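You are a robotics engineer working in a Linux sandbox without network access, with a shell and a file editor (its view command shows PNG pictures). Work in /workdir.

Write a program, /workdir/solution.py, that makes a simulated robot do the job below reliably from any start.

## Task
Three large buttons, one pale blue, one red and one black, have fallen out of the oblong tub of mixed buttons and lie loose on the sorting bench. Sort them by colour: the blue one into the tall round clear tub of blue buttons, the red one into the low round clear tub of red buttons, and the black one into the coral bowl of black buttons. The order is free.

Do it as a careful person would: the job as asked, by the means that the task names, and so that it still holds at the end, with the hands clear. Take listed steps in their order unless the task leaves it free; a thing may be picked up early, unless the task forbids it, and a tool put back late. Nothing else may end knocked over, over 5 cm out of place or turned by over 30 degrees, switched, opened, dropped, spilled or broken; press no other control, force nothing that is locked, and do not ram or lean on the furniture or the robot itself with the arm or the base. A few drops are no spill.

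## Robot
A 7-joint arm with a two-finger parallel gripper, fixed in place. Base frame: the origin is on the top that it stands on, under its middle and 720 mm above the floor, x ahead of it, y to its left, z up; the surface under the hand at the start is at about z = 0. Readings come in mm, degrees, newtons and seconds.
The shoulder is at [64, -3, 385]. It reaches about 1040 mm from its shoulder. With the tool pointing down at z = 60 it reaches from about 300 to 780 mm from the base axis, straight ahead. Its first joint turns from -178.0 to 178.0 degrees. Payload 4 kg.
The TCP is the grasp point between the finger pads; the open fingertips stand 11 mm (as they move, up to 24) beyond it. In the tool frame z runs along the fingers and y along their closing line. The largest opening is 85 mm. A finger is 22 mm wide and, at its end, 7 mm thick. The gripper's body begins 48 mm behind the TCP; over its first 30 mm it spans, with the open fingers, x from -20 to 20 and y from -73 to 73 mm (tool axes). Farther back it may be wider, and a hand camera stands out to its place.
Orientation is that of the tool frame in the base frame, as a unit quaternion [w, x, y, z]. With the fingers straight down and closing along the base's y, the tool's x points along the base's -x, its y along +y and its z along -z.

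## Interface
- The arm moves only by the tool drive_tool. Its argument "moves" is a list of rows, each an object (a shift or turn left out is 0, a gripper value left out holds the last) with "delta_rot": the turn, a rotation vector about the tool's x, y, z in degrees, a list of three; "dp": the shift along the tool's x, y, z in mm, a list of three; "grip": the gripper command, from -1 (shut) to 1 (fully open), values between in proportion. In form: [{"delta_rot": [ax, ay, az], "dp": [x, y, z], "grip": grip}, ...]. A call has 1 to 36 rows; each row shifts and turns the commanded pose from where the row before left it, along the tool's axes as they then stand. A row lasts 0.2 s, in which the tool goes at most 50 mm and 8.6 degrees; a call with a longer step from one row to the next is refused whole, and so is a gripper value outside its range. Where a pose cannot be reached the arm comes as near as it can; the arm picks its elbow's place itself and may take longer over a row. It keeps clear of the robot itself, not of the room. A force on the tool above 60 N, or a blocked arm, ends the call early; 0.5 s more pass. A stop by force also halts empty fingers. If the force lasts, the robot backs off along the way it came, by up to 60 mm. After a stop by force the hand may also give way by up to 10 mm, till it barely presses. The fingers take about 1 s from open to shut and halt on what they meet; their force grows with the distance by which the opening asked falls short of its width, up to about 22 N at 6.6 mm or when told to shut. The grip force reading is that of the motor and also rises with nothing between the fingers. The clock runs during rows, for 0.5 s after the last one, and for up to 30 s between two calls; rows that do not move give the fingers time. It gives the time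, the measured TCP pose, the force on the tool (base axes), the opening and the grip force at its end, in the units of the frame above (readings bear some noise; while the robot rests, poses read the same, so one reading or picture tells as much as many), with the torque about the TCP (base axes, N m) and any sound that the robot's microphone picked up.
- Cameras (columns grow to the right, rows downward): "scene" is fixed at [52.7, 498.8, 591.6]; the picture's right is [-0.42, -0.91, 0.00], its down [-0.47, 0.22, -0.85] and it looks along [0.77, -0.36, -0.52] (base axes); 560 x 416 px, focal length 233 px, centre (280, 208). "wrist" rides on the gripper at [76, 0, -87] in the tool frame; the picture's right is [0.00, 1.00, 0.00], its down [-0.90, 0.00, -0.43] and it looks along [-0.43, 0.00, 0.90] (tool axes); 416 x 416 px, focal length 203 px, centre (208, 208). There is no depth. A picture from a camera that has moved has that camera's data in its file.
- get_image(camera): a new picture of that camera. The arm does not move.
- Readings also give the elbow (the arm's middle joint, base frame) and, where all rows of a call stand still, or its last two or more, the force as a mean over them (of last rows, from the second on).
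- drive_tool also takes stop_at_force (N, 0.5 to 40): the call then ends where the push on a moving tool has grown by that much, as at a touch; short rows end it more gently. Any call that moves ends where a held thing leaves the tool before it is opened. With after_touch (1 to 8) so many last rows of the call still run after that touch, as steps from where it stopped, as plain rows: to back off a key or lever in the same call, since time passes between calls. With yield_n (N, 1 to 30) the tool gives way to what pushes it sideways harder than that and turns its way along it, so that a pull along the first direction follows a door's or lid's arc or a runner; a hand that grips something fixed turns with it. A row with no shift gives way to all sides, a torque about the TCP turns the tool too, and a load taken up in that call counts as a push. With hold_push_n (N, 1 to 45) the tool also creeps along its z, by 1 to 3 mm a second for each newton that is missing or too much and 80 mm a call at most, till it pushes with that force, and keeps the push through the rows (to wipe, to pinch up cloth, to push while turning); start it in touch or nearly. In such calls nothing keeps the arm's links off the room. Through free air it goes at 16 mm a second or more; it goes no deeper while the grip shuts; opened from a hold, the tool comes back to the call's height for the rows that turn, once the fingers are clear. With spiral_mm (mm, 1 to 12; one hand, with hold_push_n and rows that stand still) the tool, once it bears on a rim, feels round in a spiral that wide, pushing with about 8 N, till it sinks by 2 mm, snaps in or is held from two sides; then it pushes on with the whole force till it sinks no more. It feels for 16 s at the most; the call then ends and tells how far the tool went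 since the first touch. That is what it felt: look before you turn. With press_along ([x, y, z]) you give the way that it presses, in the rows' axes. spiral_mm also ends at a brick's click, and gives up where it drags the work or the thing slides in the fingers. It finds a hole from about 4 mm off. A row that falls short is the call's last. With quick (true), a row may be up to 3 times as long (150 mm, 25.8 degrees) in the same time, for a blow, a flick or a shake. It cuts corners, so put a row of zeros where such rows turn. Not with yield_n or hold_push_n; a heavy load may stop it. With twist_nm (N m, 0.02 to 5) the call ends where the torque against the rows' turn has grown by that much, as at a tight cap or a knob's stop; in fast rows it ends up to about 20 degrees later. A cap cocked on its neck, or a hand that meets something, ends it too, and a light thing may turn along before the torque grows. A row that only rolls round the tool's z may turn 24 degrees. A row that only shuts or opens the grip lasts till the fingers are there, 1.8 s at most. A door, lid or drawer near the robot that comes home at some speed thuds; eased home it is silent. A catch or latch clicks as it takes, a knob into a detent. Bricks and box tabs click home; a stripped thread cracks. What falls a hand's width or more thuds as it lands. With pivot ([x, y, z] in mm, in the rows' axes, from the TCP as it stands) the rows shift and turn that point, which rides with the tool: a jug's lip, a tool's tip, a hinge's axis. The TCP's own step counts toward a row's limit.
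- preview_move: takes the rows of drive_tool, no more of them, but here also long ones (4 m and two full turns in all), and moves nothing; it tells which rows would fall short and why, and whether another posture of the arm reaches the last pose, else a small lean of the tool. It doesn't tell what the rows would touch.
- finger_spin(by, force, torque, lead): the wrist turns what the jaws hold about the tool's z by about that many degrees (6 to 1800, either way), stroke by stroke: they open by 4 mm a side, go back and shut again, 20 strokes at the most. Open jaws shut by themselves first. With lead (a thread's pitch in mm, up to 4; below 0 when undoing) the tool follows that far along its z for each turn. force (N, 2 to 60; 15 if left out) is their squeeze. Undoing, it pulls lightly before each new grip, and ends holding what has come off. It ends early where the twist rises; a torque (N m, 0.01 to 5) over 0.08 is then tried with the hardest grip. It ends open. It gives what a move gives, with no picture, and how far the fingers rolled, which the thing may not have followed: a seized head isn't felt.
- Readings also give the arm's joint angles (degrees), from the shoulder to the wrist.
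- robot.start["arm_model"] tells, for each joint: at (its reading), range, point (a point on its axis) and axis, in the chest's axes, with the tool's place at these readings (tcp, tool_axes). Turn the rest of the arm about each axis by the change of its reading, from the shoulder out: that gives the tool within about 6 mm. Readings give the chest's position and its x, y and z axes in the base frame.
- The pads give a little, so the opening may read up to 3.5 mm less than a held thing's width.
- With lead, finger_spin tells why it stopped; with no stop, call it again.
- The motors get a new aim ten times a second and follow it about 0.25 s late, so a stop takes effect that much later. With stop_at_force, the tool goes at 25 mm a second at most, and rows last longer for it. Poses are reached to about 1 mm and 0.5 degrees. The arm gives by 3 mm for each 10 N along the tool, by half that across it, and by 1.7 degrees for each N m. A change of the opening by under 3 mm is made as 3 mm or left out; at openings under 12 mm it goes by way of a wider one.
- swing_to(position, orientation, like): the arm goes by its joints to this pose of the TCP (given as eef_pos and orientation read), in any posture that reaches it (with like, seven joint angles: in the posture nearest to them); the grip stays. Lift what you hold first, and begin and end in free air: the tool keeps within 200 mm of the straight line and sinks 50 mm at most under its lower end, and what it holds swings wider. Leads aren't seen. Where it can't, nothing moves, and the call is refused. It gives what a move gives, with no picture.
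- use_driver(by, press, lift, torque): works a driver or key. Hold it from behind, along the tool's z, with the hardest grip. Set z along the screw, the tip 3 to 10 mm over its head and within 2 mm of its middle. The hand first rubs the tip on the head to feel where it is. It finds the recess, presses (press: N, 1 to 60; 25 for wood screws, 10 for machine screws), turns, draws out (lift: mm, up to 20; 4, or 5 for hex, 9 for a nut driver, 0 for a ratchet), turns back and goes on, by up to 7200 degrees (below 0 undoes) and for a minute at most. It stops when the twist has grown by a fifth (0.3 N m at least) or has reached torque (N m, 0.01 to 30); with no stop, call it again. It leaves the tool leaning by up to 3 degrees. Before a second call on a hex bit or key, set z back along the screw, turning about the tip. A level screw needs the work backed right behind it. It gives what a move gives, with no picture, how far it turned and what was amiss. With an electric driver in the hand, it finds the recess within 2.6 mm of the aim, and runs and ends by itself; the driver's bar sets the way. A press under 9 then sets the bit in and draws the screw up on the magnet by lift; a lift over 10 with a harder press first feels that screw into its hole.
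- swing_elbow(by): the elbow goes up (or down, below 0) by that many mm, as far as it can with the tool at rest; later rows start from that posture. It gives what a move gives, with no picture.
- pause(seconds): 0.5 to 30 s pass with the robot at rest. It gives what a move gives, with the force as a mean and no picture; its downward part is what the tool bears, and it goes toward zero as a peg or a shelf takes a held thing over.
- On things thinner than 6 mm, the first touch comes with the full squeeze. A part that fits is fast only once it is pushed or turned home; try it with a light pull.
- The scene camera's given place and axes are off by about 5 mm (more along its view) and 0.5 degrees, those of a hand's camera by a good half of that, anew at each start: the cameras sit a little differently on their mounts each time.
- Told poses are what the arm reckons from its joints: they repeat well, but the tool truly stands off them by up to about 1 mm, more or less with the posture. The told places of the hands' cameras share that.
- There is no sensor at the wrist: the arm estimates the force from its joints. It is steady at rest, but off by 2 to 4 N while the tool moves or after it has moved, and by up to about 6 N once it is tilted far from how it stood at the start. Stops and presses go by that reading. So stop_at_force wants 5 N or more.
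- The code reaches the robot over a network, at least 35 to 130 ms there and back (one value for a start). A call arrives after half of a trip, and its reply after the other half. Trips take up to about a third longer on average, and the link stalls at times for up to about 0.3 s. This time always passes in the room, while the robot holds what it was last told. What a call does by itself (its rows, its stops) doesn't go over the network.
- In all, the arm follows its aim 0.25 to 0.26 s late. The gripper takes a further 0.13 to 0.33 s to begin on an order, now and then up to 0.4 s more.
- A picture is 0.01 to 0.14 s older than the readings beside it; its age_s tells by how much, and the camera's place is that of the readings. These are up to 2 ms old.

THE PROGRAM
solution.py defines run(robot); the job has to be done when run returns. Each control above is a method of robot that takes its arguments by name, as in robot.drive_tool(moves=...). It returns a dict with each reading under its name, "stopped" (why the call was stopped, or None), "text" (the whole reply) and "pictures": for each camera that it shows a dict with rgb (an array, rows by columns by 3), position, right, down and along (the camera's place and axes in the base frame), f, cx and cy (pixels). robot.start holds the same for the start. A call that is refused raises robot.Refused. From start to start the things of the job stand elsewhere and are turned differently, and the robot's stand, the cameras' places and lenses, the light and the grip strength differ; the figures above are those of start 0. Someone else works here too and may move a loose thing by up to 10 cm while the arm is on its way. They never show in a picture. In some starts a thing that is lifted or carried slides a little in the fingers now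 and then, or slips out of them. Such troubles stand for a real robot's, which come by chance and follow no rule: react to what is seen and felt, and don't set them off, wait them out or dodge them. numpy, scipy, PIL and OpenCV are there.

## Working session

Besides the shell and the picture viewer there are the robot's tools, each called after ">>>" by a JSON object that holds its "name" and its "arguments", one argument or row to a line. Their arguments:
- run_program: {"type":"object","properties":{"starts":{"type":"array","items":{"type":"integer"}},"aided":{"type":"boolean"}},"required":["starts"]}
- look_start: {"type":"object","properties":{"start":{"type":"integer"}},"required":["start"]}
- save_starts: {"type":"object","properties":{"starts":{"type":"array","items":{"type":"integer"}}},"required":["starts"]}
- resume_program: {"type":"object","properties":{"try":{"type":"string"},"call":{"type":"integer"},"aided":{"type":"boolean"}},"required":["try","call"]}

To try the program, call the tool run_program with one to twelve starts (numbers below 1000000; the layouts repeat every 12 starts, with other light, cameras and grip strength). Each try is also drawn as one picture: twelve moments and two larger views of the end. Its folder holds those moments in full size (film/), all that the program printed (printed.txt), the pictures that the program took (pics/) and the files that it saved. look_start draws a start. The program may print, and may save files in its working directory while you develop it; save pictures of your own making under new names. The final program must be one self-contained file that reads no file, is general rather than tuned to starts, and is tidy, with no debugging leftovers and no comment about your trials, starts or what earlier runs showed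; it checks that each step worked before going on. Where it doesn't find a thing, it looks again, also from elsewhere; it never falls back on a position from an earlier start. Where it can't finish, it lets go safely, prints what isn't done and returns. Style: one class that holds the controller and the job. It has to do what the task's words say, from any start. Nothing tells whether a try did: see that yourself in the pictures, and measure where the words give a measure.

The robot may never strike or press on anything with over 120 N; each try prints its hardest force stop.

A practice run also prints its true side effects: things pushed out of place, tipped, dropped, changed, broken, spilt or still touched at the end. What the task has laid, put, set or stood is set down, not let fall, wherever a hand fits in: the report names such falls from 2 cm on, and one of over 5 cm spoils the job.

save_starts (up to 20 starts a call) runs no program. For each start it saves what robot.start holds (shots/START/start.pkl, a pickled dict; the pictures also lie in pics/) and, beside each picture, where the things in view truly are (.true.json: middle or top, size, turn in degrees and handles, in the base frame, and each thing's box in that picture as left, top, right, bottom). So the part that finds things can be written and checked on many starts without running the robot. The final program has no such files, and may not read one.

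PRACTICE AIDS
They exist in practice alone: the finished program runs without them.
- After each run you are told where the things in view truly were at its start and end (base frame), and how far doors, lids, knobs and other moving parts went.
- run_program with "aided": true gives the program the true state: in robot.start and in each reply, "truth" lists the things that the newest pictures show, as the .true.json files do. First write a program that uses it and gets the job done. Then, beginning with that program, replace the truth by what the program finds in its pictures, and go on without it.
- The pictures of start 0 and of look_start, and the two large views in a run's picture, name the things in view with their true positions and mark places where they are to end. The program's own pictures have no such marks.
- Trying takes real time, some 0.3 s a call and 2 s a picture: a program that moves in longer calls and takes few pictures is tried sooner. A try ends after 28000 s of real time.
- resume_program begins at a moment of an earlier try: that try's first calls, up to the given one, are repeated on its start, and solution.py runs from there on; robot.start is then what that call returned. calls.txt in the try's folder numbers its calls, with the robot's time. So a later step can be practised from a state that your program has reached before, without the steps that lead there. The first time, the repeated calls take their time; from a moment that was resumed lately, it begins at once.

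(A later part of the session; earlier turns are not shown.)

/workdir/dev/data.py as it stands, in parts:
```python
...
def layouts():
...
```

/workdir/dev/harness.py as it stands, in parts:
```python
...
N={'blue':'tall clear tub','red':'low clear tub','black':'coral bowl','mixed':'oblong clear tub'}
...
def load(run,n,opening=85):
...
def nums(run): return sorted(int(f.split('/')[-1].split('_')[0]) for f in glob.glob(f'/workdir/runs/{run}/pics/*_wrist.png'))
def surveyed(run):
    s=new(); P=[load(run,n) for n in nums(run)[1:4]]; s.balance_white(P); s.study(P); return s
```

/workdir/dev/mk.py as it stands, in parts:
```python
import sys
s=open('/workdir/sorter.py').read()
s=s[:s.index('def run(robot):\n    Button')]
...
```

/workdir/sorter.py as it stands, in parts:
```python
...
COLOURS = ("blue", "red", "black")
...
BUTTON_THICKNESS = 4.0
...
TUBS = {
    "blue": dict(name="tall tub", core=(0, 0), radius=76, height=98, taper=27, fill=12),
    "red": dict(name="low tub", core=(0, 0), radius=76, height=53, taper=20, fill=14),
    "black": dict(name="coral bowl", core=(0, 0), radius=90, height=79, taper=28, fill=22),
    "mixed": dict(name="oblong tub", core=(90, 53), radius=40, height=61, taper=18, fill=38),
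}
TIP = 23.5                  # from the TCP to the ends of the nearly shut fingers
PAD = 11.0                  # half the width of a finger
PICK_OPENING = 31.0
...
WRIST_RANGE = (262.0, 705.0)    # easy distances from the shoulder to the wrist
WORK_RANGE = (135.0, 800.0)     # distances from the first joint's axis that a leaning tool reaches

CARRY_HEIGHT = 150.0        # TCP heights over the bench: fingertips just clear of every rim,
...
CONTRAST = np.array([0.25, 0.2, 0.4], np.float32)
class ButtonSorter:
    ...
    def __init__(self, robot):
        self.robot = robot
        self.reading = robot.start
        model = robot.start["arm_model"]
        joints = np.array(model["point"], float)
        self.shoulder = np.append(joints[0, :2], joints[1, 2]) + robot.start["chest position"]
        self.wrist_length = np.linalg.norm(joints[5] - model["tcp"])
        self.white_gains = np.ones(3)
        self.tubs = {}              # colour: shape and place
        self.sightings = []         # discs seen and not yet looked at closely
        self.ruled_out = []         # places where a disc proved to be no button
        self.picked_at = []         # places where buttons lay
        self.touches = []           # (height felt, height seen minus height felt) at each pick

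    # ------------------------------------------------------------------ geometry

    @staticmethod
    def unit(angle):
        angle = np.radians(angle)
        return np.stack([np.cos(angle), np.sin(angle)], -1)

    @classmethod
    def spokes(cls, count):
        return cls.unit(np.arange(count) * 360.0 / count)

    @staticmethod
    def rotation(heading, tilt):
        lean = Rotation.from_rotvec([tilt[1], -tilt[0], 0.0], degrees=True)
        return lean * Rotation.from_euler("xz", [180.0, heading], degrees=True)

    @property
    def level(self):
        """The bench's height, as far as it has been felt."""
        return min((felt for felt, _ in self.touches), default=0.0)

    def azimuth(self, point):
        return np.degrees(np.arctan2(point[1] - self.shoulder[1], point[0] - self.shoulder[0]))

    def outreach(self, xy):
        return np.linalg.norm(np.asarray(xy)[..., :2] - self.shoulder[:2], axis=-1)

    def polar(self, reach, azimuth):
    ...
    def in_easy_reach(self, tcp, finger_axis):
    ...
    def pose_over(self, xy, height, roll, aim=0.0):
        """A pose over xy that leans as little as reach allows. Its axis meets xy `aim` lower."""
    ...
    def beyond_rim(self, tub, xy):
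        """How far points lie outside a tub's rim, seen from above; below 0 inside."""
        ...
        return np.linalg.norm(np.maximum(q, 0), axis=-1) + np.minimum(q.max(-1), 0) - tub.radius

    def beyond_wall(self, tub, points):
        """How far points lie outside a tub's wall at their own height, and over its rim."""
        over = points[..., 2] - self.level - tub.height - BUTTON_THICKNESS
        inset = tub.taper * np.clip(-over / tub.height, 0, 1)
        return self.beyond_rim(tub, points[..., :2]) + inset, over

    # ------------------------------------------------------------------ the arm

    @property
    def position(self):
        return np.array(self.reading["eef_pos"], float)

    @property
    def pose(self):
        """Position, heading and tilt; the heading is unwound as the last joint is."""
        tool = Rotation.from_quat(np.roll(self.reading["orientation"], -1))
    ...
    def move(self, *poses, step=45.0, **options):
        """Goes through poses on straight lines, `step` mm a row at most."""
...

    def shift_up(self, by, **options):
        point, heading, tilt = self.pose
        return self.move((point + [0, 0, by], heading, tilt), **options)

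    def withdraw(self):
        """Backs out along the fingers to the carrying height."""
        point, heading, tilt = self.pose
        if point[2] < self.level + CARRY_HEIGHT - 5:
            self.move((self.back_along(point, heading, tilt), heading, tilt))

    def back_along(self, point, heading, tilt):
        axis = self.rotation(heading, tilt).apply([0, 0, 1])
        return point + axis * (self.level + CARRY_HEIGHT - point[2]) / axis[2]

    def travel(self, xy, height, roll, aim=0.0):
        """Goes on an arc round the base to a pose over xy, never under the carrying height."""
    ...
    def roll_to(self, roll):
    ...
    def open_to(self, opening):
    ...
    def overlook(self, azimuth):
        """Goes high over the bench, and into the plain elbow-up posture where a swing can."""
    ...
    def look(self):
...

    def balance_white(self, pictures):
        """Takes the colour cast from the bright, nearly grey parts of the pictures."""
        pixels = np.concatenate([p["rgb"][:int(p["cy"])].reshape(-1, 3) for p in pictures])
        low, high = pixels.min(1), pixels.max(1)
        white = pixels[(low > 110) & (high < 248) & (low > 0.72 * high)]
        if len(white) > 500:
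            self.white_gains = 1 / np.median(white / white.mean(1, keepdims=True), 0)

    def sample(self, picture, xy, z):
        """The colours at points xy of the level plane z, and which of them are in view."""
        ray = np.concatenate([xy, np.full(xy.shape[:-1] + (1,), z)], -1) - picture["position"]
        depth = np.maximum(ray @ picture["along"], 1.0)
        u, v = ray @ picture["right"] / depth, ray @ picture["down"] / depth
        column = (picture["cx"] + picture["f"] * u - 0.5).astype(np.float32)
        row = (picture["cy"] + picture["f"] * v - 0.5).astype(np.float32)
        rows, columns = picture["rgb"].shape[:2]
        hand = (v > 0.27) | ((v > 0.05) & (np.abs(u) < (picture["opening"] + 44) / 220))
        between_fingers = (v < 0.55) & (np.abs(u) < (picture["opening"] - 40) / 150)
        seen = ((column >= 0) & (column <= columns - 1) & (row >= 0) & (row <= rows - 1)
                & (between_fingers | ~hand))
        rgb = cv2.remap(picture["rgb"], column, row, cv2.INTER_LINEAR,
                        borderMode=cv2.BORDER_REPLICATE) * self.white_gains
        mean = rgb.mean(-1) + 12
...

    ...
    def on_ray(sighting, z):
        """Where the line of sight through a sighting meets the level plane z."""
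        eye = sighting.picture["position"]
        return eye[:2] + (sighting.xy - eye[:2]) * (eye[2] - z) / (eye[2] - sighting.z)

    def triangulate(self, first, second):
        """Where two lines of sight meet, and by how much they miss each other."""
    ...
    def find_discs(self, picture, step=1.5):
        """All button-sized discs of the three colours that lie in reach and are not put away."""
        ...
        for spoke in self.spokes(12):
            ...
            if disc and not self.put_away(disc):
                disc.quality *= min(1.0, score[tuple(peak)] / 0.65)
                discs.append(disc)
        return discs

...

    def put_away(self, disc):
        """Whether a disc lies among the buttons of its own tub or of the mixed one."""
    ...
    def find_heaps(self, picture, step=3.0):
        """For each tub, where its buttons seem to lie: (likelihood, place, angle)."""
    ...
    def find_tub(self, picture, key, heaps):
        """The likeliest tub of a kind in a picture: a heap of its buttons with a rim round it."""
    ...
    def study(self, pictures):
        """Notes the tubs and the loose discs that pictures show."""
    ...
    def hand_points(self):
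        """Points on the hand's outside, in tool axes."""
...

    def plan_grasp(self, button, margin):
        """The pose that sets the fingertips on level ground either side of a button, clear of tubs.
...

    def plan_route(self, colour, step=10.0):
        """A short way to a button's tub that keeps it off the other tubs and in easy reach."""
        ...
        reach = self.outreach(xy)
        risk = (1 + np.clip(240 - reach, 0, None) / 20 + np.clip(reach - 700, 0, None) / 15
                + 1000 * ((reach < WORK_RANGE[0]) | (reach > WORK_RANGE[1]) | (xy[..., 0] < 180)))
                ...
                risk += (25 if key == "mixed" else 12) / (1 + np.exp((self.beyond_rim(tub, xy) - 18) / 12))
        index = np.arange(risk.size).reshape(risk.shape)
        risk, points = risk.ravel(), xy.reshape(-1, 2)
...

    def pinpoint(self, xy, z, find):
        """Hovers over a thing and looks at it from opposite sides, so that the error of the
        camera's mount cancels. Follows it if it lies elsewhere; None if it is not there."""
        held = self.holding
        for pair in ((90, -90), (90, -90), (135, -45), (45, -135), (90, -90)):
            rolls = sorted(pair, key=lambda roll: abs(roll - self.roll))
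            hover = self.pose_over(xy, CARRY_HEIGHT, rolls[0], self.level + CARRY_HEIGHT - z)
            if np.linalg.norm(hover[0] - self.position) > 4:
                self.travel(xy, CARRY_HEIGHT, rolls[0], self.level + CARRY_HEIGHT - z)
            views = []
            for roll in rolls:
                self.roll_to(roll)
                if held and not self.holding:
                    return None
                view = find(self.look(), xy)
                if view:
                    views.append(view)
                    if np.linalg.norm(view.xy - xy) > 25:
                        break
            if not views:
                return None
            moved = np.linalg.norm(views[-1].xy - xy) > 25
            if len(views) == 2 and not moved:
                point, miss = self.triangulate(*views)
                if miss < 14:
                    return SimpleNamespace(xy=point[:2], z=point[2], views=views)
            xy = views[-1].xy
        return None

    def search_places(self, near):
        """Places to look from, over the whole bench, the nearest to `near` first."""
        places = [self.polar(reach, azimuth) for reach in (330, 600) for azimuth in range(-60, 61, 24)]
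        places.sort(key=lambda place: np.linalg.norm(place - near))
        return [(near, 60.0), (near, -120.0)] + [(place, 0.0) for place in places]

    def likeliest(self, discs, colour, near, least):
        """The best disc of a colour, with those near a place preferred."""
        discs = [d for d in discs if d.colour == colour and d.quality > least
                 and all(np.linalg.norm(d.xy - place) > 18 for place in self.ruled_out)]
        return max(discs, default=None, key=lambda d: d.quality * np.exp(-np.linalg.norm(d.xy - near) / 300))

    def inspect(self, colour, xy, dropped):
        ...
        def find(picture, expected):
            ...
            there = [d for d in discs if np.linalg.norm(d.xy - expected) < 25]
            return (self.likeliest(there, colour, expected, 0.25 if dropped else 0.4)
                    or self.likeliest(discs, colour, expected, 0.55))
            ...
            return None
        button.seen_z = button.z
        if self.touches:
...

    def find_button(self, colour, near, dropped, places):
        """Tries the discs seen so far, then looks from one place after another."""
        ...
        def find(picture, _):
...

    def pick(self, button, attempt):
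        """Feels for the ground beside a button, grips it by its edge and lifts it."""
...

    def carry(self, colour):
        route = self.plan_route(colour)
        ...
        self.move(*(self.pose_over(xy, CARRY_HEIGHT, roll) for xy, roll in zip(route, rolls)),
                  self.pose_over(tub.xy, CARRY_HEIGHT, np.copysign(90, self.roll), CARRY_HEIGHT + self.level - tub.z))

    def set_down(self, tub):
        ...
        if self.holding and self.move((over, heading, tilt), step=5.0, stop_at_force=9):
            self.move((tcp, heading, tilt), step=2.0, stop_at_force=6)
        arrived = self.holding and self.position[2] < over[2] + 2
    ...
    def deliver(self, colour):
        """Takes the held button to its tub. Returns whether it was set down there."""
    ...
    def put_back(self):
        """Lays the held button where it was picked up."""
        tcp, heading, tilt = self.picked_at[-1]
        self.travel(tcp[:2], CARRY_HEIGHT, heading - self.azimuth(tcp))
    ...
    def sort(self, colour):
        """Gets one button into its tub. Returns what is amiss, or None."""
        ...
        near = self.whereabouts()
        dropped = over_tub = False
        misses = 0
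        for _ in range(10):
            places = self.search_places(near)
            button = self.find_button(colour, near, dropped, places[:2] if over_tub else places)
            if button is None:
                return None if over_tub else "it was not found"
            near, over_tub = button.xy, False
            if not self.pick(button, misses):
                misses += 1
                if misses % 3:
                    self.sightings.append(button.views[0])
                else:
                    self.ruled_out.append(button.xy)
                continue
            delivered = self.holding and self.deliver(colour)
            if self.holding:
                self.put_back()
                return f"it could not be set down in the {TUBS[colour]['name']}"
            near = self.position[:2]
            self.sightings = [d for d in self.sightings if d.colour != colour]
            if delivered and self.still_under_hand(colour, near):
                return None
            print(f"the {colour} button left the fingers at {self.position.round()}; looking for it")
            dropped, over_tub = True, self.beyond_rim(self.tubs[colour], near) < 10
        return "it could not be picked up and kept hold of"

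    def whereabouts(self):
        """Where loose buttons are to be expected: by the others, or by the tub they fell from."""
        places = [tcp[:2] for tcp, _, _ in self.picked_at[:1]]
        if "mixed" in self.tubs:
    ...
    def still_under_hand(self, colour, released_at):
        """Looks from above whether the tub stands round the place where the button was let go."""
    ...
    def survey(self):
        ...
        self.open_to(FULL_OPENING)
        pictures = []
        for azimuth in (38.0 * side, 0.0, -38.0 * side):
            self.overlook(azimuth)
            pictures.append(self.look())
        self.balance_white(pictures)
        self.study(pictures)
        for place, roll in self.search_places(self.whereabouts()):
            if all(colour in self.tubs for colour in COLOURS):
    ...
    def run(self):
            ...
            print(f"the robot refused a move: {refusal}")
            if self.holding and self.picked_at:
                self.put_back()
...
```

>>> {"name": "run_program", "arguments": {
  "starts": [10,4]
}}

```text
start 10: the program ran to its end; ended at 258 s after 118 calls; force stops 0; side effects: none; picture: runs/010_start10/film.png
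truly, at the start (base frame, mm): extra large blue button middle [509.0, 371.0, 2.0], turned -37.0 degrees; tall clear tub middle [677.0, 28.0, 53.0], turned -135.0 degrees; low clear tub middle [581.0, -90.0, 30.0], turned -135.0 degrees; coral bowl middle [462.0, -194.0, 43.0], turned -135.0 degrees; small clear bag middle [625.0, -193.0, 7.0]; lilac paper scrap middle [650.0, -141.0, 4.0], its own corners [[654.0, -132.0, 4.0], [640.0, -140.0, 4.0], [646.0, -150.0, 4.0], [660.0, -142.0, 4.0]], 100% lying open; pale grey paper scrap middle [694.0, -173.0, 4.0], its own corners [[690.0, -165.0, 4.0], [686.0, -179.0, 4.0], [698.0, -182.0, 4.0], [701.0, -168.0, 4.0]], 100% lying open; cut-out letter middle [574.0, -299.0, 6.0], its own corners [[586.0, -280.0, 7.0], [557.0, -286.0, 4.0], [563.0, -318.0, 4.0], [592.0, -312.0, 7.0]], 100% lying open; oblong clear tub middle [453.0, 30.0, 34.0], turned -137.0 degrees; black roll tail middle [739.0, -275.0, 40.0], its own corners [[731.0, -254.0, 50.0], [764.0, -263.0, 6.0], [761.0, -252.0, 28.0], [721.0, -258.0, 73.0]], 19% lying open; white sticker roll middle [694.0, -288.0, 17.0], turned -135.0 degrees; letter backing sheet middle [509.0, -328.0, 5.0], its own corners [[564.0, -289.0, 5.0], [443.0, -318.0, 4.0], [454.0, -366.0, 4.0], [576.0, -338.0, 5.0]], 100% lying open; black sticker roll middle [744.0, -263.0, 17.0], turned -135.0 degrees; brown roll tail middle [796.0, -214.0, 40.0], its own corners [[799.0, -248.0, 6.0], [771.0, -212.0, 50.0], [770.0, -202.0, 73.0], [790.0, -253.0, 29.0]], 20% lying open; torn-off sticker strip middle [688.0, -347.0, 18.0], its own corners [[681.0, -337.0, 4.0], [767.0, -315.0, 4.0], [767.0, -315.0, 31.0], [681.0, -337.0, 31.0]], 15% lying open; brown sticker roll middle [781.0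, -228.0, 18.0], turned -115.0 degrees
truly, at the end (base frame, mm): extra large blue button middle [677.0, 25.0, 12.0], turned -178.0 degrees; tall clear tub middle [677.0, 28.0, 53.0], turned -135.0 degrees; extra large red button middle [554.0, -99.0, 13.0], turned -141.0 degrees; low clear tub middle [581.0, -90.0, 30.0], turned -135.0 degrees; extra large black button middle [459.0, -194.0, 31.0], turned -142.0 degrees; coral bowl middle [462.0, -194.0, 43.0], turned -135.0 degrees; cut-out letter middle [574.0, -299.0, 6.0], its own corners [[586.0, -280.0, 7.0], [557.0, -286.0, 4.0], [563.0, -318.0, 4.0], [592.0, -312.0, 7.0]], 100% lying open; letter backing sheet middle [509.0, -328.0, 5.0], its own corners [[564.0, -289.0, 5.0], [443.0, -318.0, 4.0], [454.0, -366.0, 4.0], [576.0, -338.0, 5.0]], 100% lying open; small clear bag middle [625.0, -193.0, 7.0]; lilac paper scrap middle [650.0, -141.0, 4.0], its own corners [[654.0, -132.0, 4.0], [640.0, -140.0, 4.0], [646.0, -150.0, 4.0], [660.0, -142.0, 4.0]], 100% lying open; white sticker roll middle [694.0, -288.0, 17.0], turned -135.0 degrees; black roll tail middle [739.0, -275.0, 40.0], its own corners [[731.0, -254.0, 50.0], [764.0, -263.0, 6.0], [761.0, -252.0, 28.0], [721.0, -258.0, 73.0]], 19% lying open; pale grey paper scrap middle [694.0, -173.0, 4.0], its own corners [[690.0, -165.0, 4.0], [686.0, -179.0, 4.0], [698.0, -182.0, 4.0], [701.0, -168.0, 4.0]], 100% lying open; torn-off sticker strip middle [688.0, -347.0, 18.0], its own corners [[681.0, -337.0, 4.0], [767.0, -315.0, 4.0], [767.0, -315.0, 31.0], [681.0, -337.0, 31.0]], 15% lying open; oblong clear tub middle [453.0, 30.0, 34.0], turned -137.0 degrees; cut-out transfer middle [292.0, -165.0, 5.0], its own corners [[290.0, -129.0, 4.0],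 [256.0, -164.0, 6.0], [306.0, -188.0, 4.0], [314.0, -179.0, 4.0]], 100% lying open
truly, parts that move: spiral notebook cover turns from 0 (shut) to 178 (open) degrees: -0 at the start, -0 to -0 on the way, -0 at the end; large catalogue cover turns from 0 (shut) to 178 (open) degrees: -0 at the start, -0 to -0 on the way, -0 at the end
tall tub at [679.  29.]
low tub at [583. -88.]
coral bowl at [ 464. -199.]
oblong tub at [457.  35.]
blue disc at [508.7 370.3  -8.8], quality 0.91
gripped on ground at -0.3, opening 19.1
  held 37.4 [508. 371. 150.] 19.1 30.6
SLIP t 37.4 40.0 from [508. 371. 150.] at [678.  96. 150.] stopped in row 9: the held thing left the tool; the commanded pose is now the measured one
the blue button left the fingers at [678.  96. 150.]; looking for it
blue disc at [674.5 127.1   9.8], quality 0.73
gripped on ground at 4.8, opening 19.5
  held 75.5 [623. 186. 149.] 19.5 30.7
SLIP t 75.5 77.0 from [623. 186. 149.] at [639. 173. 150.] stopped in row 5: the held thing left the tool; the commanded pose is now the measured one
the blue button left the fingers at [639. 173. 150.]; looking for it
blue disc at [658.6 141.2   8.9], quality 0.48
gripped on ground at 3.9, opening 19.9
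  held 108.1 [660. 157. 148.] 19.9 30.4
  held 110.2 [677.  34. 150.] 19.9 30.9
  held 114.1 [677.  34. 150.] 19.9 30.9
  held 115.2 [678.  27. 150.] 19.9 30.2
  held 119.8 [677.  28.  54.] 19.9 31.0
  held 122.0 [677.  28.  39.] 19.9 30.4
let go in the tall tub at [676.8  28.1  38.9]
  held 123.3 [677.  28.  39.] 29.2 0.1
red disc at [378.5 234.4   2.1], quality 0.90
gripped on ground at -0.1, opening 19.1
  held 154.9 [378. 233. 149.] 19.1 30.6
SLIP t 154.9 157.7 from [378. 233. 149.] at [259.  20. 151.] stopped in row 11: the held thing left the tool; the commanded pose is now the measured one
the red button left the fingers at [259.  20. 151.]; looking for it
red disc at [215.1  32.2   3.8], quality 0.91
gripped on ground at 0.1, opening 19.9
  held 187.2 [238.  85. 149.] 19.9 30.4
SLIP t 187.2 196.5 from [238.  85. 149.] at [584. -86. 150.] stopped in row 2: the held thing left the tool; the commanded pose is now the measured one
the red button left the fingers at [584. -86. 150.]; looking for it
black disc at [464.7 233.1   3. ], quality 0.88
gripped on ground at -0.2, opening 19.9
  held 231.8 [464. 233. 149.] 19.9 30.8
  held 237.6 [ 462. -194.  150.] 19.9 30.7
  held 240.8 [ 462. -195.  150.] 19.9 30.7
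  held 241.8 [ 460. -194.  150.] 19.9 30.5
  held 246.0 [ 460. -195.   63.] 19.9 30.8
  held 248.1 [ 461. -194.   51.] 19.9 30.4
let go in the coral bowl at [ 460.7 -193.5   50.7]
  held 249.5 [ 460. -194.   50.] 29.2 0.1
blue button: in the tall tub
red button: in the low tub
black button: in the coral bowl

start 4: the program ran to its end; ended at 197 s after 96 calls; force stops 0; side effects: none; picture: runs/010_start4/film.png
truly, at the start (base frame, mm): extra large blue button middle [498.0, 386.0, 2.0], turned 149.0 degrees; tall clear tub middle [607.0, 28.0, 53.0], turned -135.0 degrees; extra large red button middle [351.0, 190.0, 2.0], turned -146.0 degrees; low clear tub middle [510.0, -90.0, 30.0], turned -135.0 degrees; extra large black button middle [414.0, 232.0, 2.0], turned 130.0 degrees; coral bowl middle [391.0, -194.0, 43.0], turned -135.0 degrees; peach lid middle [580.0, 238.0, 12.0], turned -135.0 degrees; yellow paper scrap middle [542.0, 126.0, 4.0], its own corners [[538.0, 135.0, 4.0], [534.0, 120.0, 4.0], [546.0, 117.0, 4.0], [550.0, 132.0, 4.0]], 100% lying open; oblong clear tub middle [382.0, 30.0, 34.0], turned -137.0 degrees
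truly, at the end (base frame, mm): extra large blue button middle [597.0, 26.0, 12.0], turned -119.0 degrees; tall clear tub middle [607.0, 28.0, 53.0], turned -135.0 degrees; extra large red button middle [512.0, -85.0, 14.0], turned 2.0 degrees; low clear tub middle [510.0, -90.0, 30.0], turned -135.0 degrees; extra large black button middle [389.0, -194.0, 30.0], turned -117.0 degrees; coral bowl middle [391.0, -194.0, 43.0], turned -135.0 degrees; cut-out letter middle [504.0, -299.0, 6.0], its own corners [[515.0, -280.0, 7.0], [486.0, -286.0, 4.0], [492.0, -318.0, 4.0], [521.0, -312.0, 7.0]], 100% lying open; small clear bag middle [554.0, -193.0, 7.0]; letter backing sheet middle [439.0, -328.0, 5.0], its own corners [[494.0, -289.0, 5.0], [372.0, -318.0, 4.0], [383.0, -366.0, 4.0], [505.0, -338.0, 5.0]], 100% lying open; black roll tail middle [668.0, -275.0, 40.0], its own corners [[661.0, -254.0, 50.0], [693.0, -263.0, 6.0], [691.0, -252.0, 28.0], [651.0, -258.0, 73.0]], 19% lying open; white sticker roll middle [624.0, -288.0, 17.0], turned -135.0 degrees; torn-off sticker strip middle [617.0, -347.0, 18.0], its own corners [[611.0, -337.0, 4.0], [696.0, -315.0, 4.0], [696.0, -315.0, 31.0], [611.0, -337.0, 31.0]], 15% lying open; lilac paper scrap middle [580.0, -141.0, 4.0], its own corners [[584.0, -132.0, 4.0], [570.0, -140.0, 4.0], [576.0, -150.0, 4.0], [590.0, -142.0, 4.0]], 100% lying open; pale grey paper scrap middle [623.0, -173.0, 4.0], its own corners [[619.0, -165.0, 4.0], [615.0, -179.0, 4.0], [627.0, -182.0, 4.0], [631.0, -168.0, 4.0]], 100% lying open; black sticker roll middle [674.0, -263.0, 17.0], turned -135.0 degrees; sticker backing scrap middle [568.0, -409.0, 5.0], its own corners [[569.0, -385.0, 4.0], [545.0, -417.0, 4.0], [567.0, -433.0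, 4.0], [591.0, -401.0, 4.0]], 100% lying open
truly, parts that move: spiral notebook cover turns from 0 (shut) to 178 (open) degrees: -0 at the start, -0 to -0 on the way, -0 at the end
tall tub at [608.  27.]
low tub at [513. -93.]
oblong tub at [377.  28.]
coral bowl at [ 389. -197.]
blue disc at [4.98e+02 3.86e+02 4.00e-01], quality 0.98
gripped on ground at 0.2, opening 19.5
  held 37.9 [498. 385. 150.] 19.5 32.9
SLIP t 37.9 40.1 from [498. 385. 150.] at [609. 114. 149.] stopped in row 9: the held thing left the tool; the commanded pose is now the measured one
the blue button left the fingers at [609. 114. 149.]; looking for it
blue disc at [590.3 129.6   7.4], quality 0.67
gripped on ground at 4.8, opening 20.1
  held 75.6 [589. 131. 149.] 20.1 33.0
  held 77.2 [608.  30. 149.] 20.1 33.0
  held 80.8 [609.  30. 150.] 19.5 33.0
  held 81.8 [608.  28. 150.] 19.5 33.2
  held 86.4 [607.  28.  53.] 19.5 33.4
  held 88.4 [608.  28.  41.] 19.5 32.3
let go in the tall tub at [607.5  28.4  40.6]
  held 89.6 [608.  28.  41.] 29.1 0.1
red disc at [351.5 190.2   4.5], quality 0.92
gripped on ground at -0.1, opening 20.1
  held 120.4 [351. 190. 149.] 20.1 32.9
  held 127.0 [515. -91. 152.] 20.1 32.8
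  held 130.0 [515. -93. 151.] 20.1 32.7
  held 130.9 [510. -90. 150.] 20.1 32.6
  held 135.5 [510. -89.  53.] 20.1 32.9
  held 137.3 [510. -90.  42.] 20.1 33.0
let go in the low tub at [510.  -90.1  41.5]
  held 138.5 [510. -90.  42.] 29.1 0.1
black disc at [414.3 232.    2.8], quality 0.87
gripped on ground at 0.0, opening 19.5
  held 169.6 [414. 231. 150.] 19.5 32.8
  held 176.8 [ 395. -196.  148.] 19.5 33.0
  held 179.7 [ 395. -195.  148.] 20.1 33.0
  held 180.7 [ 391. -194.  150.] 20.1 32.5
  held 184.8 [ 391. -193.   63.] 20.1 33.1
  held 186.9 [ 391. -193.   50.] 20.1 32.6
let go in the coral bowl at [ 390.7 -193.1   50. ]
  held 188.3 [ 390. -193.   50.] 29.1 0.1
blue button: in the tall tub
red button: in the low tub
black button: in the coral bowl
```

```bash
cd /workdir; python3 - <<'E'
s=open('sorter.py').read()
def rep(a,b,n=1):
    global s
    assert s.count(a)==n,(a,s.count(a)); s=s.replace(a,b)
def between(a,b,new):
    global s
    i=s.index(a); j=s.index(b,i); s=s[:i]+new+s[j:]
rep('height=79, taper=28, fill=22','height=79, taper=28, fill=25')
rep('WORK_RANGE = (135.0, 800.0)     #','WORK_RANGE = (95.0, 830.0)      #')
between('        self.white_gains = np.ones(3)\n','    # ------------------------------------------------------------------ geometry','''        point, heading, tilt = self.pose
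        camera = robot.start["pictures"]["wrist"]["position"]
        self.camera_place = self.rotation(heading, tilt).inv().apply(camera - point)
        self.mount_error = np.zeros(3)      # of the camera, in its own axes
        self.white_gains = np.ones(3)
        self.first_pictures = []    # the bench before anything was touched
        self.tubs = {}              # colour: shape and place
        self.sightings = []         # discs seen and not yet looked at closely
        self.ruled_out = []         # places where a disc proved to be no button
        self.picks = []             # each grip that held: colour, place, ground height, pose

''')
rep('return min((felt for felt, _ in self.touches), default=0.0)','return min((pick.ground for pick in self.picks), default=0.0)')
rep('''    # ------------------------------------------------------------------ the arm
''','''    def tub_around(self, point):
        """The key of the tub that a point lies in, or None."""
        return next((key for key, tub in self.tubs.items() if self.beyond_wall(tub, point)[0] < -3), None)

    # ------------------------------------------------------------------ the arm
''')
between('    def shift_up(self','    def withdraw(self)','''    def feel_down(self, pose):
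        """Creeps toward a pose. True once two touches in a row have come at the same height."""
        last = np.inf
        while not self.move(pose, step=1.8, stop_at_force=6):
            if last - self.position[2] < 0.8:
                return True
            last = self.position[2]
        return False

''')
rep('''    def balance_white(self''','''    @staticmethod
    def axes(picture):
        return np.array([picture["right"], picture["down"], picture["along"]])

    def eye(self, picture):
        return picture["position"] + self.mount_error @ self.axes(picture)

    def calibrate(self, views, point):
        """Shifts the camera so that the views of a point, known by touch, lead to it."""
        errors = []
        for view in views:
            ray = np.append(view.xy, view.z) - self.eye(view.picture)
            miss = point - self.eye(view.picture)
            errors.append(self.axes(view.picture) @ (miss - ray * (miss @ ray) / (ray @ ray)))
        self.mount_error += np.mean(errors, 0)

    def balance_white(self''')
rep('''-1) - picture["position"]
        depth''','''-1) - self.eye(picture)
        depth''')
rep('''    @staticmethod
    def on_ray(sighting, z):''','''    def on_ray(self, sighting, z):''')
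rep('eye = sighting.picture["position"]','eye = self.eye(sighting.picture)')
rep('''                disc.quality *= min(1.0, score[tuple(peak)] / 0.65)
''','''                disc.quality *= min(1.0, score[tuple(peak)] / 0.65) * self.novelty(disc, z)
''')
rep('''    def put_away(self, disc):''','''    def novelty(self, disc, z):
        """Marks down what looks like a fallen button but showed there, at height z, from the first."""
        def contrast(picture, xy, height):
            colours, seen = self.sample(picture, xy + self.spokes(16) * np.c_[[3, 6, 15, 17]][:, None], height)
            return (colours[:2].mean((0, 1)) - np.median(colours[2:], (0, 1))) / CONTRAST, seen.all()

        xy = self.on_ray(disc, z)
        lay_at = [pick.xy for pick in self.picks if pick.colour == disc.colour]
        if not lay_at or np.linalg.norm(xy - lay_at[0]) < 20:
            return 1.0
        now, _ = contrast(disc.picture, disc.xy, disc.z)
        earlier = [contrast(picture, xy, z) for picture in self.first_pictures]
        shares = [then @ now / (now @ now) for then, seen in earlier if seen]
        return 0.3 if shares and np.median(shares) > 0.4 else 1.0

    def put_away(self, disc):''')
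between('    def plan_grasp(self','    def plan_route(self','''    def plan_views(self, point, failed):
        """A place to hover and two rolls, far apart, from which no tub hides a point."""
        rolls = np.arange(-150.0, 151.0, 15.0)
        apart = np.abs((rolls[:, None] - rolls + 180) % 360 - 180)
        pair_cost = np.where(apart < 30, np.inf, (180 - apart) / 6 + np.abs(rolls[:, None] + rolls) / 300)
        home = self.tub_around(point - [0, 0, BUTTON_THICKNESS])
        plans = []
        for shift in (np.zeros(2), *(45 * self.spokes(8))):
            xy = point[:2] + shift
            tcp, heading, tilt = self.pose_over(xy, CARRY_HEIGHT, 0.0, self.level + CARRY_HEIGHT - point[2])
            rays = tcp - point + [self.rotation(heading + roll, tilt).apply(self.camera_place) for roll in rolls]
            cost = sum((25.0 * (np.abs(rolls - roll) < 25) for roll in failed), np.zeros(len(rolls)))
            for key, tub in self.tubs.items():
                at_rim = point[:2] + rays[:, :2] / rays[:, 2:] * max(tub.z - point[2], 0)
                cost += np.clip(22 - self.beyond_rim(tub, at_rim) * (-1 if key == home else 1), 0, None)
            cost = cost[:, None] + cost + pair_cost + np.linalg.norm(shift) / 5
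            plans.append((cost.min(), xy, rolls[list(np.unravel_index(cost.argmin(), cost.shape))]))
        return min(plans, key=lambda plan: plan[0])[1:]

    def plan_grasp(self, button, failed):
        """The pose that sets the fingertips on level ground either side of a button, clear of tubs.

        The hand may roll, lean about its closing line, and take the button off the pads' middle.
        Only the fingertips may brush a tub, at its foot, where it slides and does not tip.
        """
        azimuth = self.azimuth(button.xy)
        hand = self.hand_points()
        give = 8.0 * (hand[:, 2] > TIP - 12)
        pads = np.array([(x, side * y) for x in np.linspace(-PAD - 2, PAD + 2, 14)
                         for y in (13, 16, 19, 22, 25) for side in (-1, 1)])
        underside = np.append(button.xy, button.z - BUTTON_THICKNESS)
        home = self.tub_around(underside)
        near = [(tub, -1 if key == home else 1) for key, tub in self.tubs.items()
                if self.beyond_rim(tub, button.xy) < 180]
        offsets = np.arange(-8.5, 8.6, 0.5)
        best_cost, best = np.inf, None
        for roll in np.arange(-155.0, 156.0, 5.0):
            ahead = self.unit(azimuth + roll)
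            across = np.array([-ahead[1], ahead[0]])
            spots = (pads[:, 0] - offsets[:, None])[..., None] * ahead + pads[:, 1:] * across
            rough = 0.0
            for view in button.views:
                colours, _ = self.sample(view.picture, view.xy + spots, view.z)
                rough += (np.linalg.norm((colours - view.ground) / CONTRAST, axis=-1) > 2.0).mean(1)
            habit = sum(60 * max(ahead @ self.unit(heading), -ahead @ self.unit(heading)) ** 8 for heading in failed)
            for lean in range(-36, 37, 6):
                tool = self.rotation(azimuth + roll, lean * ahead)
                x_axis, _, finger_axis = tool.as_matrix().T
                sine = np.sin(np.radians(lean))
                gap = PAD * abs(sine) + offsets * sine      # under the pads' ends, at the button
                tcps = underside - offsets[:, None] * x_axis - TIP * finger_axis
                tcps[:, 2] += gap
                usable = (gap < 1.5) & self.in_easy_reach(tcps, finger_axis)
                if not usable.any():
                    continue
                points = tcps[usable, None] + tool.apply(hand)
                room = np.full(len(offsets), 12.0)
                for tub, side in near:
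                    beyond, over = self.beyond_wall(tub, points)
                    room[usable] = np.minimum(room[usable], (np.maximum(side * beyond, over) + give).min(1))
                cost = (120 * np.sqrt(rough) + 0.5 * (12 - room) ** 2 + 8 * gap ** 2 + 0.08 * offsets ** 2
                        + 20 * (offsets / 9) ** 8 + abs(lean) / 2 + habit + abs(roll - self.roll) / 100)
                cost[~usable | (room < -4)] = np.inf
                if cost.min() < best_cost:
                    best_cost, best = cost.min(), (tcps[cost.argmin()], azimuth + roll, lean * ahead)
        return best

''')
between('        risk = (1 + np.clip(240','        index = np.arange','''        risk = (1 + np.clip(200 - reach, 0, None) / 15 + np.clip(reach - 720, 0, None) / 15
                + 1000 * ((reach > WORK_RANGE[1] - 30) | (xy[..., 0] < self.shoulder[0] + 130)))
        for key, tub in self.tubs.items():
            beyond = self.beyond_rim(tub, xy)
            risk += 3 * np.exp(-((beyond - 10) / 45) ** 2)
            if key != colour:
                risk += 25 / (1 + np.exp(np.minimum(beyond - 12, 200) / 8))
''')
between('    def pinpoint(self','    def likeliest(self','''    def pinpoint(self, xy, z, find):
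        """Hovers over a thing and looks at it from two sides, opposite ones if it can, so that the
        camera's errors cancel. Follows it if it lies elsewhere; None if it is not there."""
        held = self.holding
        failed = []
        for _ in range(5):
            place, rolls = self.plan_views(np.append(xy, z), failed)
            rolls = sorted(rolls, key=lambda roll: abs(roll - self.roll))
            drop = self.level + CARRY_HEIGHT - z
            if np.linalg.norm(self.pose_over(place, CARRY_HEIGHT, 0.0, drop)[0] - self.position) > 4:
                self.travel(place, CARRY_HEIGHT, rolls[0], drop)
            views = []
            for roll in rolls:
                self.roll_to(roll)
                if held and not self.holding:
                    return None
                view = find(self.look(), xy)
                if view is None:
                    failed.append(roll)
                    continue
                views.append(view)
                if np.linalg.norm(view.xy - xy) > 25:
                    break
            if not views and len(failed) > 2:
                return None
            if len(views) == 2 and np.linalg.norm(views[1].xy - xy) <= 25:
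                point, miss = self.triangulate(*views)
                if miss < (6 if self.picks else 20):
                    return SimpleNamespace(xy=point[:2], z=point[2], views=views)
                failed += rolls
            xy = views[-1].xy if views else xy
        return None

    def places_round(self, near):
        """Places and rolls to look from: over a point, then from all sides in toward it."""
        places = [(near, 60.0), (near, -120.0)]
        for heading in np.arange(0.0, 360.0, 72.0):
            xy = near + 110 * self.unit(heading)
            places.append((xy, np.clip((heading - self.azimuth(xy) + 180) % 360 - 180, -150, 150)))
        return [(self.polar(np.clip(self.outreach(xy), 190, 740), self.azimuth(xy)), roll) for xy, roll in places]

    def search_places(self, near):
        """Places and rolls to look from, over the whole bench, the nearest to `near` first."""
        places = [self.polar(reach, azimuth) for reach in (330, 600) for azimuth in range(-60, 61, 24)]
        places.sort(key=lambda place: np.linalg.norm(place - near))
        return self.places_round(near) + [(place, 0.0) for place in places]

''')
between('        button.seen_z = button.z','    def find_button(self','''        plausible = self.level - 8 < button.z < self.level + (36 if dropped else 18)
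        if not self.picks:      # until the first touch, the heights seen are only rough
            plausible = abs(button.z - self.level) < 35
            button.z = self.level + BUTTON_THICKNESS
            button.xy = np.mean([view.xy for view in button.views], 0)
        button.colour = colour
        quality = np.mean([view.quality * self.novelty(view, button.z) for view in button.views])
        print(f"{colour} disc at {np.append(button.xy, button.z).round(1)}, quality {quality:.2f}")
        if plausible and quality > (0.28 if dropped else 0.55):
            return button
        self.ruled_out.append(button.xy)
        return None

''')
rep('expected, 0.25 if dropped else 0.4)','expected, 0.15 if dropped else 0.4)')
between('    def pick(self','    def carry(self','''    def pick(self, button, failed):
        """Feels for the ground beside a button, grips it by its edge and lifts it.

        The heading of a grip that misses is added to `failed`, so that the next one differs.
        """
        grasp = self.plan_grasp(button, failed)
        if grasp is None:
            print("there is no room for the hand at that button")
            return False
        tcp, heading, tilt = grasp
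        failed.append(heading)
        over = tcp + [0, 0, 8 if self.picks else 18]
        self.open_to(PICK_OPENING)
        self.move((self.back_along(over, heading, tilt), heading, tilt))
        # A heap is no firm ground, so there the fingers stop at the height that was seen.
        on_heap = self.tub_around(np.append(button.xy, button.z)) is not None
        if self.move((over, heading, tilt), step=5.0, stop_at_force=9):
            touched = self.feel_down((tcp - [0, 0, 1 if on_heap else 20], heading, tilt))
            ground = button.z - BUTTON_THICKNESS + self.position[2] - tcp[2]
            if touched or on_heap:
                self.open_to(0)
        if not self.holding:
            print(f"the grip found no button (opening {self.reading['opening']:.1f})")
            self.open_to(PICK_OPENING)
            self.withdraw()
            return False
        if not self.picks:
            self.calibrate(button.views, np.append(button.xy, ground + BUTTON_THICKNESS))
        print(f"gripped on ground at {ground:.1f}, opening {self.reading['opening']:.1f}")
        self.picks.append(SimpleNamespace(colour=button.colour, xy=button.xy, ground=ground, pose=grasp))
        self.withdraw()
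        return True

''')
rep('''CARRY_HEIGHT + self.level - tub.z))
''','''CARRY_HEIGHT + self.level - tub.z),
                  step=25.0)
''')
rep('self.move((tcp, heading, tilt), step=2.0, stop_at_force=6)','self.move((tcp, heading, tilt), step=2.0, stop_at_force=6)')
rep('tcp, heading, tilt = self.picked_at[-1]','tcp, heading, tilt = self.picks[-1].pose')
between('        dropped = over_tub = False','    def whereabouts(self','''        dropped = over_tub = False
        misses, failed = 0, []
        for _ in range(20):
            places = self.places_round(near) if over_tub else self.search_places(near)
            button = self.find_button(colour, near, dropped, places)
            if button is None:
                return None if over_tub else "it was not found"
            near, over_tub = button.xy, False
            if not self.pick(button, failed):
                misses += 1
                if misses % 5:
                    self.sightings.append(button.views[0])
                else:
                    self.ruled_out.append(button.xy)
                continue
            delivered = self.holding and self.deliver(colour)
            if self.holding:
                self.put_back()
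                return f"it could not be set down in the {TUBS[colour]['name']}"
            near = self.position[:2]
            self.sightings = [d for d in self.sightings if d.colour != colour]
            self.ruled_out, misses, failed = [], 0, []
            if delivered and self.still_under_hand(colour, near):
                return None
            print(f"the {colour} button left the fingers at {self.position.round()}; looking for it")
            dropped, over_tub = True, self.beyond_rim(self.tubs[colour], near) < 10
        return "it could not be picked up and kept hold of"

''')
rep('places = [tcp[:2] for tcp, _, _ in self.picked_at[:1]]','places = [pick.xy for pick in self.picks[:1]]')
rep('self.holding and self.picked_at','self.holding and self.picks')
rep('''        pictures = []
        for azimuth in (38.0 * side, 0.0, -38.0 * side):
            self.overlook(azimuth)
            pictures.append(self.look())
        self.balance_white(pictures)
        self.study(pictures)
''','''        for azimuth in (38.0 * side, 0.0, -38.0 * side):
            self.overlook(azimuth)
            self.first_pictures.append(self.look())
        self.balance_white(self.first_pictures)
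        self.study(self.first_pictures)
''')
open('sorter.py','w').write(s)
E
sed -i 's/s.balance_white(P); s.study(P); return s/s.balance_white(P); s.study(P); s.first_pictures=P; return s/' dev/harness.py
cat > dev/t3.py <<'E'
from harness import *
import time
r='008_start10'; s=surveyed(r); T=layouts()[10]
vs=[[d for d in s.find_discs(load(r,n)) if d.colour=='blue' and d.quality>.6][0] for n in (11,13)]
xy=np.mean([v.xy for v in vs],0); s.calibrate(vs,np.append(xy,4.2)); print(s.mount_error,s.camera_place)
for c in COLOURS: s.picks.append(SimpleNamespace(colour=c,xy=np.array(T[f'extra large {c} button']['centre'][:2]),ground=0))
errs={k:[] for k in TUBS}; seen=[]
for n in nums(r)[1:140]:
    p=load(r,n)
    h=s.find_heaps(p)
    for k in TUBS:
        t=s.find_tub(p,k,h)
        if t: errs[k].append((round(t.quality,2),round(float(np.linalg.norm(t.xy-T[N[k]]['centre'][:2]))),int(p['position'][2]/100)))
    for d in s.find_discs(p):
        if d.quality>0.2: seen.append((d.colour,d.xy,d.quality,n))
for k in errs: print(k,len(errs[k]),' '.join(f'{q}:{e}/{z}' for q,e,z in sorted(errs[k],reverse=True)))
while seen:
    c,xy,q,n=seen[0]; g=[e for e in seen if e[0]==c and np.linalg.norm(e[1]-xy)<20]; seen=[e for e in seen if not(e[0]==c and np.linalg.norm(e[1]-xy)<20)]
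    print(c,xy.round(),len(g),np.round(sorted([e[2] for e in g],reverse=True)[:8],2),n)
E
cd dev; time python3 t3.py
```

```text
[0.99 3.83 0.56] [ 76.8   0.  -87.1]
blue 23 0.4000000059604645:2/3 0.36000001430511475:2/4 0.3199999928474426:1/3 0.30000001192092896:3/3 0.30000001192092896:3/3 0.30000001192092896:3/3 0.30000001192092896:2/3 0.2800000011920929:3/3 0.2800000011920929:2/3 0.27000001072883606:3/3 0.14000000059604645:3/4 0.11999999731779099:3/3 0.10999999940395355:5/2 0.10000000149011612:6/2 0.10000000149011612:6/2 0.07000000029802322:1/4 0.05000000074505806:4/2 0.03999999910593033:198/2 0.03999999910593033:198/2 0.03999999910593033:19/2 0.009999999776482582:16/3 0.009999999776482582:12/3 0.0:12/3
red 40 0.30000001192092896:1/3 0.28999999165534973:2/3 0.2800000011920929:2/3 0.27000001072883606:2/3 0.27000001072883606:2/3 0.23000000417232513:2/4 0.20999999344348907:2/3 0.17000000178813934:1/3 0.1599999964237213:4/3 0.11999999731779099:4/4 0.11999999731779099:4/2 0.11999999731779099:4/2 0.10999999940395355:3/4 0.10000000149011612:7/3 0.09000000357627869:9/3 0.09000000357627869:8/3 0.07999999821186066:7/3 0.07999999821186066:4/3 0.07999999821186066:4/3 0.05000000074505806:3/3 0.03999999910593033:208/3 0.03999999910593033:208/3 0.03999999910593033:2/3 0.03999999910593033:2/3 0.03999999910593033:2/3 0.029999999329447746:208/3 0.029999999329447746:171/3 0.029999999329447746:3/2 0.019999999552965164:203/2 0.019999999552965164:196/2 0.019999999552965164:163/3 0.019999999552965164:7/3 0.009999999776482582:22/3 0.009999999776482582:3/3 0.0:187/3 0.0:186/3 0.0:176/2 0.0:25/3 0.0:19/3 0.0:17/3
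black 56 0.46000000834465027:5/2 0.44999998807907104:5/2 0.4300000071525574:6/3 0.4300000071525574:5/2 0.41999998688697815:1/4 0.4099999964237213:4/3 0.4099999964237213:4/3 0.4099999964237213:4/2 0.4099999964237213:2/3 0.4000000059604645:5/3 0.4000000059604645:5/2 0.4000000059604645:4/3 0.4000000059604645:3/2 0.38999998569488525:6/3 0.38999998569488525:5/3 0.38999998569488525:5/2 0.3799999952316284:6/2 0.3799999952316284:5/3 0.3799999952316284:4/3 0.3700000047683716:5/2 0.36000001430511475:5/2 0.3499999940395355:6/2 0.3499999940395355:6/2 0.3400000035762787:5/2 0.33000001311302185:6/2 0.3199999928474426:5/3 0.3199999928474426:4/2 0.3199999928474426:4/2 0.3100000023841858:5/2 0.28999999165534973:3/3 0.27000001072883606:7/3 0.25:1/3 0.25:1/3 0.25:1/3 0.23000000417232513:4/3 0.20000000298023224:7/2 0.20000000298023224:6/2 0.18000000715255737:7/2 0.18000000715255737:6/3 0.18000000715255737:6/3 0.17000000178813934:6/4 0.17000000178813934:6/3 0.17000000178813934:4/3 0.17000000178813934:3/3 0.1599999964237213:6/3 0.1599999964237213:4/3 0.1599999964237213:4/3 0.15000000596046448:8/3 0.15000000596046448:7/3 0.05999999865889549:7/2 0.05000000074505806:4/2 0.03999999910593033:3/2 0.029999999329447746:6/2 0.029999999329447746:5/2 0.029999999329447746:5/2 0.009999999776482582:5/3
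mixed 19 0.36:4/3 0.35:3/3 0.35:3/3 0.27:3/4 0.26:6/3 0.26:6/3 0.25:5/3 0.24:6/3 0.2:5/3 0.19:5/3 0.19:5/3 0.03:14/3 0.03:11/3 0.03:10/3 0.03:7/3 0.02:7/3 0.0:58/2 0.0:42/3 0.0:42/3
black [ 231. -306.] 63 [0.48 0.48 0.43 0.4  0.39 0.38 0.37 0.36] 3
blue [511. 368.] 4 [0.95 0.94 0.91 0.83] 5
black [ 771. -215.] 1 [0.36] 5
red [379. 237.] 14 [0.95 0.92 0.92 0.91 0.89 0.89 0.88 0.86] 8
black [464. 235.] 28 [0.99 0.94 0.93 0.92 0.91 0.9  0.9  0.89] 8
blue [529. 203.] 3 [0.95 0.9  0.84] 28
blue [598. 130.] 20 [1.   1.   1.   0.99 0.98 0.96 0.95 0.93] 47
black [540. 193.] 2 [0.36 0.27] 65
black [653.  74.] 1 [0.37] 68
black [776. -88.] 1 [0.22] 100
black [ 796. -109.] 4 [0.25 0.25 0.25 0.24] 100
black [ 744. -272.] 3 [0.54 0.54 0.37] 107
black [ 155. -399.] 33 [0.42 0.37 0.36 0.34 0.33 0.33 0.33 0.33] 111
black [ 164. -346.] 50 [0.39 0.37 0.37 0.36 0.35 0.34 0.33 0.33] 111
black [ 173. -292.] 50 [0.49 0.42 0.4  0.38 0.37 0.37 0.36 0.36] 111
black [ 219. -361.] 52 [0.45 0.39 0.37 0.36 0.35 0.35 0.34 0.34] 111
black [ 147. -452.] 35 [0.43 0.4  0.39 0.39 0.37 0.36 0.36 0.36] 116
black [ 264. -418.] 44 [0.42 0.41 0.37 0.35 0.34 0.33 0.33 0.33] 116
red [ 213. -122.] 5 [1.   0.99 0.99 0.97 0.97] 144
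black [228. -34.] 1 [0.31] 159
black [288. -91.] 1 [0.36] 159
black [ 204. -198.] 1 [0.38] 162
red [ 629. -225.] 14 [0.99 0.96 0.96 0.95 0.95 0.91 0.91 0.91] 173
black [ 694. -174.] 1 [0.41] 188
black [ 565. -275.] 1 [0.48] 191
black [ 775. -130.] 1 [0.2] 215
black [693. 138.] 5 [0.28 0.28 0.26 0.26 0.25] 245
red [805. 186.] 3 [0.37 0.36 0.36] 262
blue [681. 147.] 2 [0.23 0.22] 269
black [465. -43.] 1 [0.21] 271
black [ 145. -556.] 1 [0.26] 294
black [ 378. -206.] 22 [0.97 0.85 0.85 0.84 0.84 0.81 0.8  0.79] 313
black [  72. -424.] 1 [0.29] 402
black [ 227. -476.] 1 [0.42] 405
black [  78. -559.] 2 [0.35 0.3 ] 409
black [ 220. -536.] 1 [0.38] 412
black [ 309. -406.] 1 [0.41] 414
black [ 340. -480.] 1 [0.42] 414
black [ 106. -528.] 1 [0.28] 416
real	0m48.089s
user	0m46.965s
sys	0m0.846s
```

```bash
cd /workdir/dev; cat > t4.py <<'E'
from harness import *
from multiprocessing import Pool
def one(st):
    r=f'008_start{st}' if st else '007_start0'; s=surveyed(r); T=layouts()[st]; ns=nums(r)
    b=np.array(T['extra large blue button']['centre'],float)
    vs=[[d for d in s.find_discs(load(r,n)) if d.colour=='blue' and d.quality>.6 and np.linalg.norm(d.xy-b[:2])<20][0] for n in ns[4:6]]
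    xy=np.mean([v.xy for v in vs],0); s.calibrate(vs,np.append(xy,b[2]+2)); s.picks.append(SimpleNamespace(colour='blue',xy=xy,ground=b[2]-2))
    out=[]
    for n in ns[1:50]:
        p=load(r,n); h=s.find_heaps(p)
        for k in TUBS:
            t=np.array(T[N[k]]['centre'][:2],float)
            for l,xy,a in sorted(h[k],key=lambda x:-x[0])[:3]:
                f=s.find_tub(p,k,{k:[(l,xy,a)]})
                if f: out.append((st,n,k,float(l),float(f.quality),f.xy-t,(t-s.eye(p)[:2])/(s.eye(p)[2]-f.z),p['position'][2],np.linalg.norm(t-p['position'][:2])))
    return out,s.mount_error
if __name__=='__main__':
    R=Pool(6).map(one,range(12)); print(np.array([m for _,m in R]).T); O=sum((o for o,_ in R),[]); pickle.dump(O,open('t4.pkl','wb'))
    for k in TUBS:
        tr=[o for o in O if o[2]==k and np.linalg.norm(o[5])<45]; fa=[o for o in O if o[2]==k and np.linalg.norm(o[5])>=45]
        pc=lambda v:np.percentile(v,[0,5,25,50,75,95,100]) if len(v) else None
        print(k,len(tr),'true lik',pc([o[3] for o in tr]),'q',pc([o[4] for o in tr]))
        print('   false',len(fa),pc([o[3] for o in fa]),'q',pc([o[4] for o in fa]))
        hv=[o for o in tr if o[7]<260 and o[8]<100]
        print('   hover',len(hv),'lik',pc([o[3] for o in hv]),'q',pc([o[4] for o in hv]),'err',pc([np.linalg.norm(o[5]) for o in hv]))
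        g=[o for o in tr if o[4]>0.1 and np.linalg.norm(o[5])<12]; E=np.concatenate([o[5] for o in g]); A=np.concatenate([o[6] for o in g]); dz=A@E/(A@A)
        print('   dz',round(dz,1),'rms',E.std().round(2),(E-dz*A).std().round(2),'mean',np.mean([o[5] for o in g],0),'bad',[(o[0],o[1],round(o[4],2),round(np.linalg.norm(o[5]))) for o in tr if o[4]>0.06 and np.linalg.norm(o[5])>11])
E
nproc; time python3 t4.py
```

```text
2
[[ 1.3   0.85  0.53  1.54 -0.7  -0.27 -2.78 -2.96 -1.64  0.41  0.99  0.27]
 [ 2.07  1.99 -1.14  2.    0.99  1.15 -2.8   2.53  1.27  0.28  3.77  1.16]
 [ 0.29  0.29 -0.14  0.28  0.13  0.16 -0.31  0.39  0.18  0.04  0.55  0.16]]
blue 115 true lik [0.35 0.72 0.86 0.93 0.94 0.96 0.97] q [0.01 0.04 0.1  0.17 0.32 0.37 0.41]
   false 19 [0.36 0.4  0.48 0.61 0.7  0.8  0.81] q [0.02 0.02 0.03 0.04 0.06 0.07 0.07]
   hover 33 lik [0.81 0.84 0.86 0.91 0.93 0.95 0.96] q [0.04 0.05 0.08 0.12 0.13 0.14 0.18] err [0.15 0.4  1.18 1.99 2.74 5.8  6.5 ]
   dz 0.1 rms 1.94 1.94 mean [-0.    0.58] bad [(0, 8, 0.06, 13)]
red 143 true lik [0.32 0.51 0.76 0.89 0.94 0.96 0.97] q [0.   0.02 0.06 0.11 0.15 0.23 0.3 ]
   false 89 [0.25 0.26 0.28 0.3  0.32 0.34 0.37] q [0.   0.01 0.01 0.02 0.04 0.05 0.05]
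   hover 35 lik [0.52 0.62 0.83 0.91 0.92 0.95 0.97] q [0.02 0.02 0.06 0.13 0.15 0.16 0.17] err [ 0.09  0.32  0.88  1.54  3.28  9.76 11.45]
   dz -0.3 rms 1.64 1.64 mean [ 0.62 -0.26] bad [(3, 5, 0.07, 29), (3, 71, 0.1, 27)]
black 118 true lik [0.25 0.34 0.82 0.94 0.97 0.99 1.  ] q [0.   0.03 0.16 0.29 0.39 0.55 0.58]
   false 36 [0.29 0.31 0.38 0.43 0.44 0.46 0.48] q [0.   0.   0.   0.   0.01 0.01 0.02]
   hover 22 lik [0.92 0.93 0.94 0.96 0.97 0.98 0.98] q [0.28 0.28 0.31 0.31 0.32 0.33 0.34] err [0.37 0.62 0.79 1.31 2.48 3.58 3.92]
   dz -2.5 rms 2.52 2.24 mean [-0.51  0.39] bad []
mixed 57 true lik [0.27 0.46 0.7  0.82 0.91 1.   1.  ] q [0.   0.   0.02 0.03 0.26 0.35 0.36]
   false 4 [0.26 0.34 0.67 0.85 0.91 0.93 0.94] q [0.   0.   0.01 0.01 0.02 0.03 0.03]
   hover 1 lik [0.46 0.46 0.46 0.46 0.46 0.46 0.46] q [0. 0. 0. 0. 0. 0. 0.] err [6.65 6.65 6.65 6.65 6.65 6.65 6.65]
   dz 10.3 rms 4.59 3.37 mean [-3.9   0.51] bad []
real	0m40.960s
user	1m14.165s
sys	0m1.436s
```

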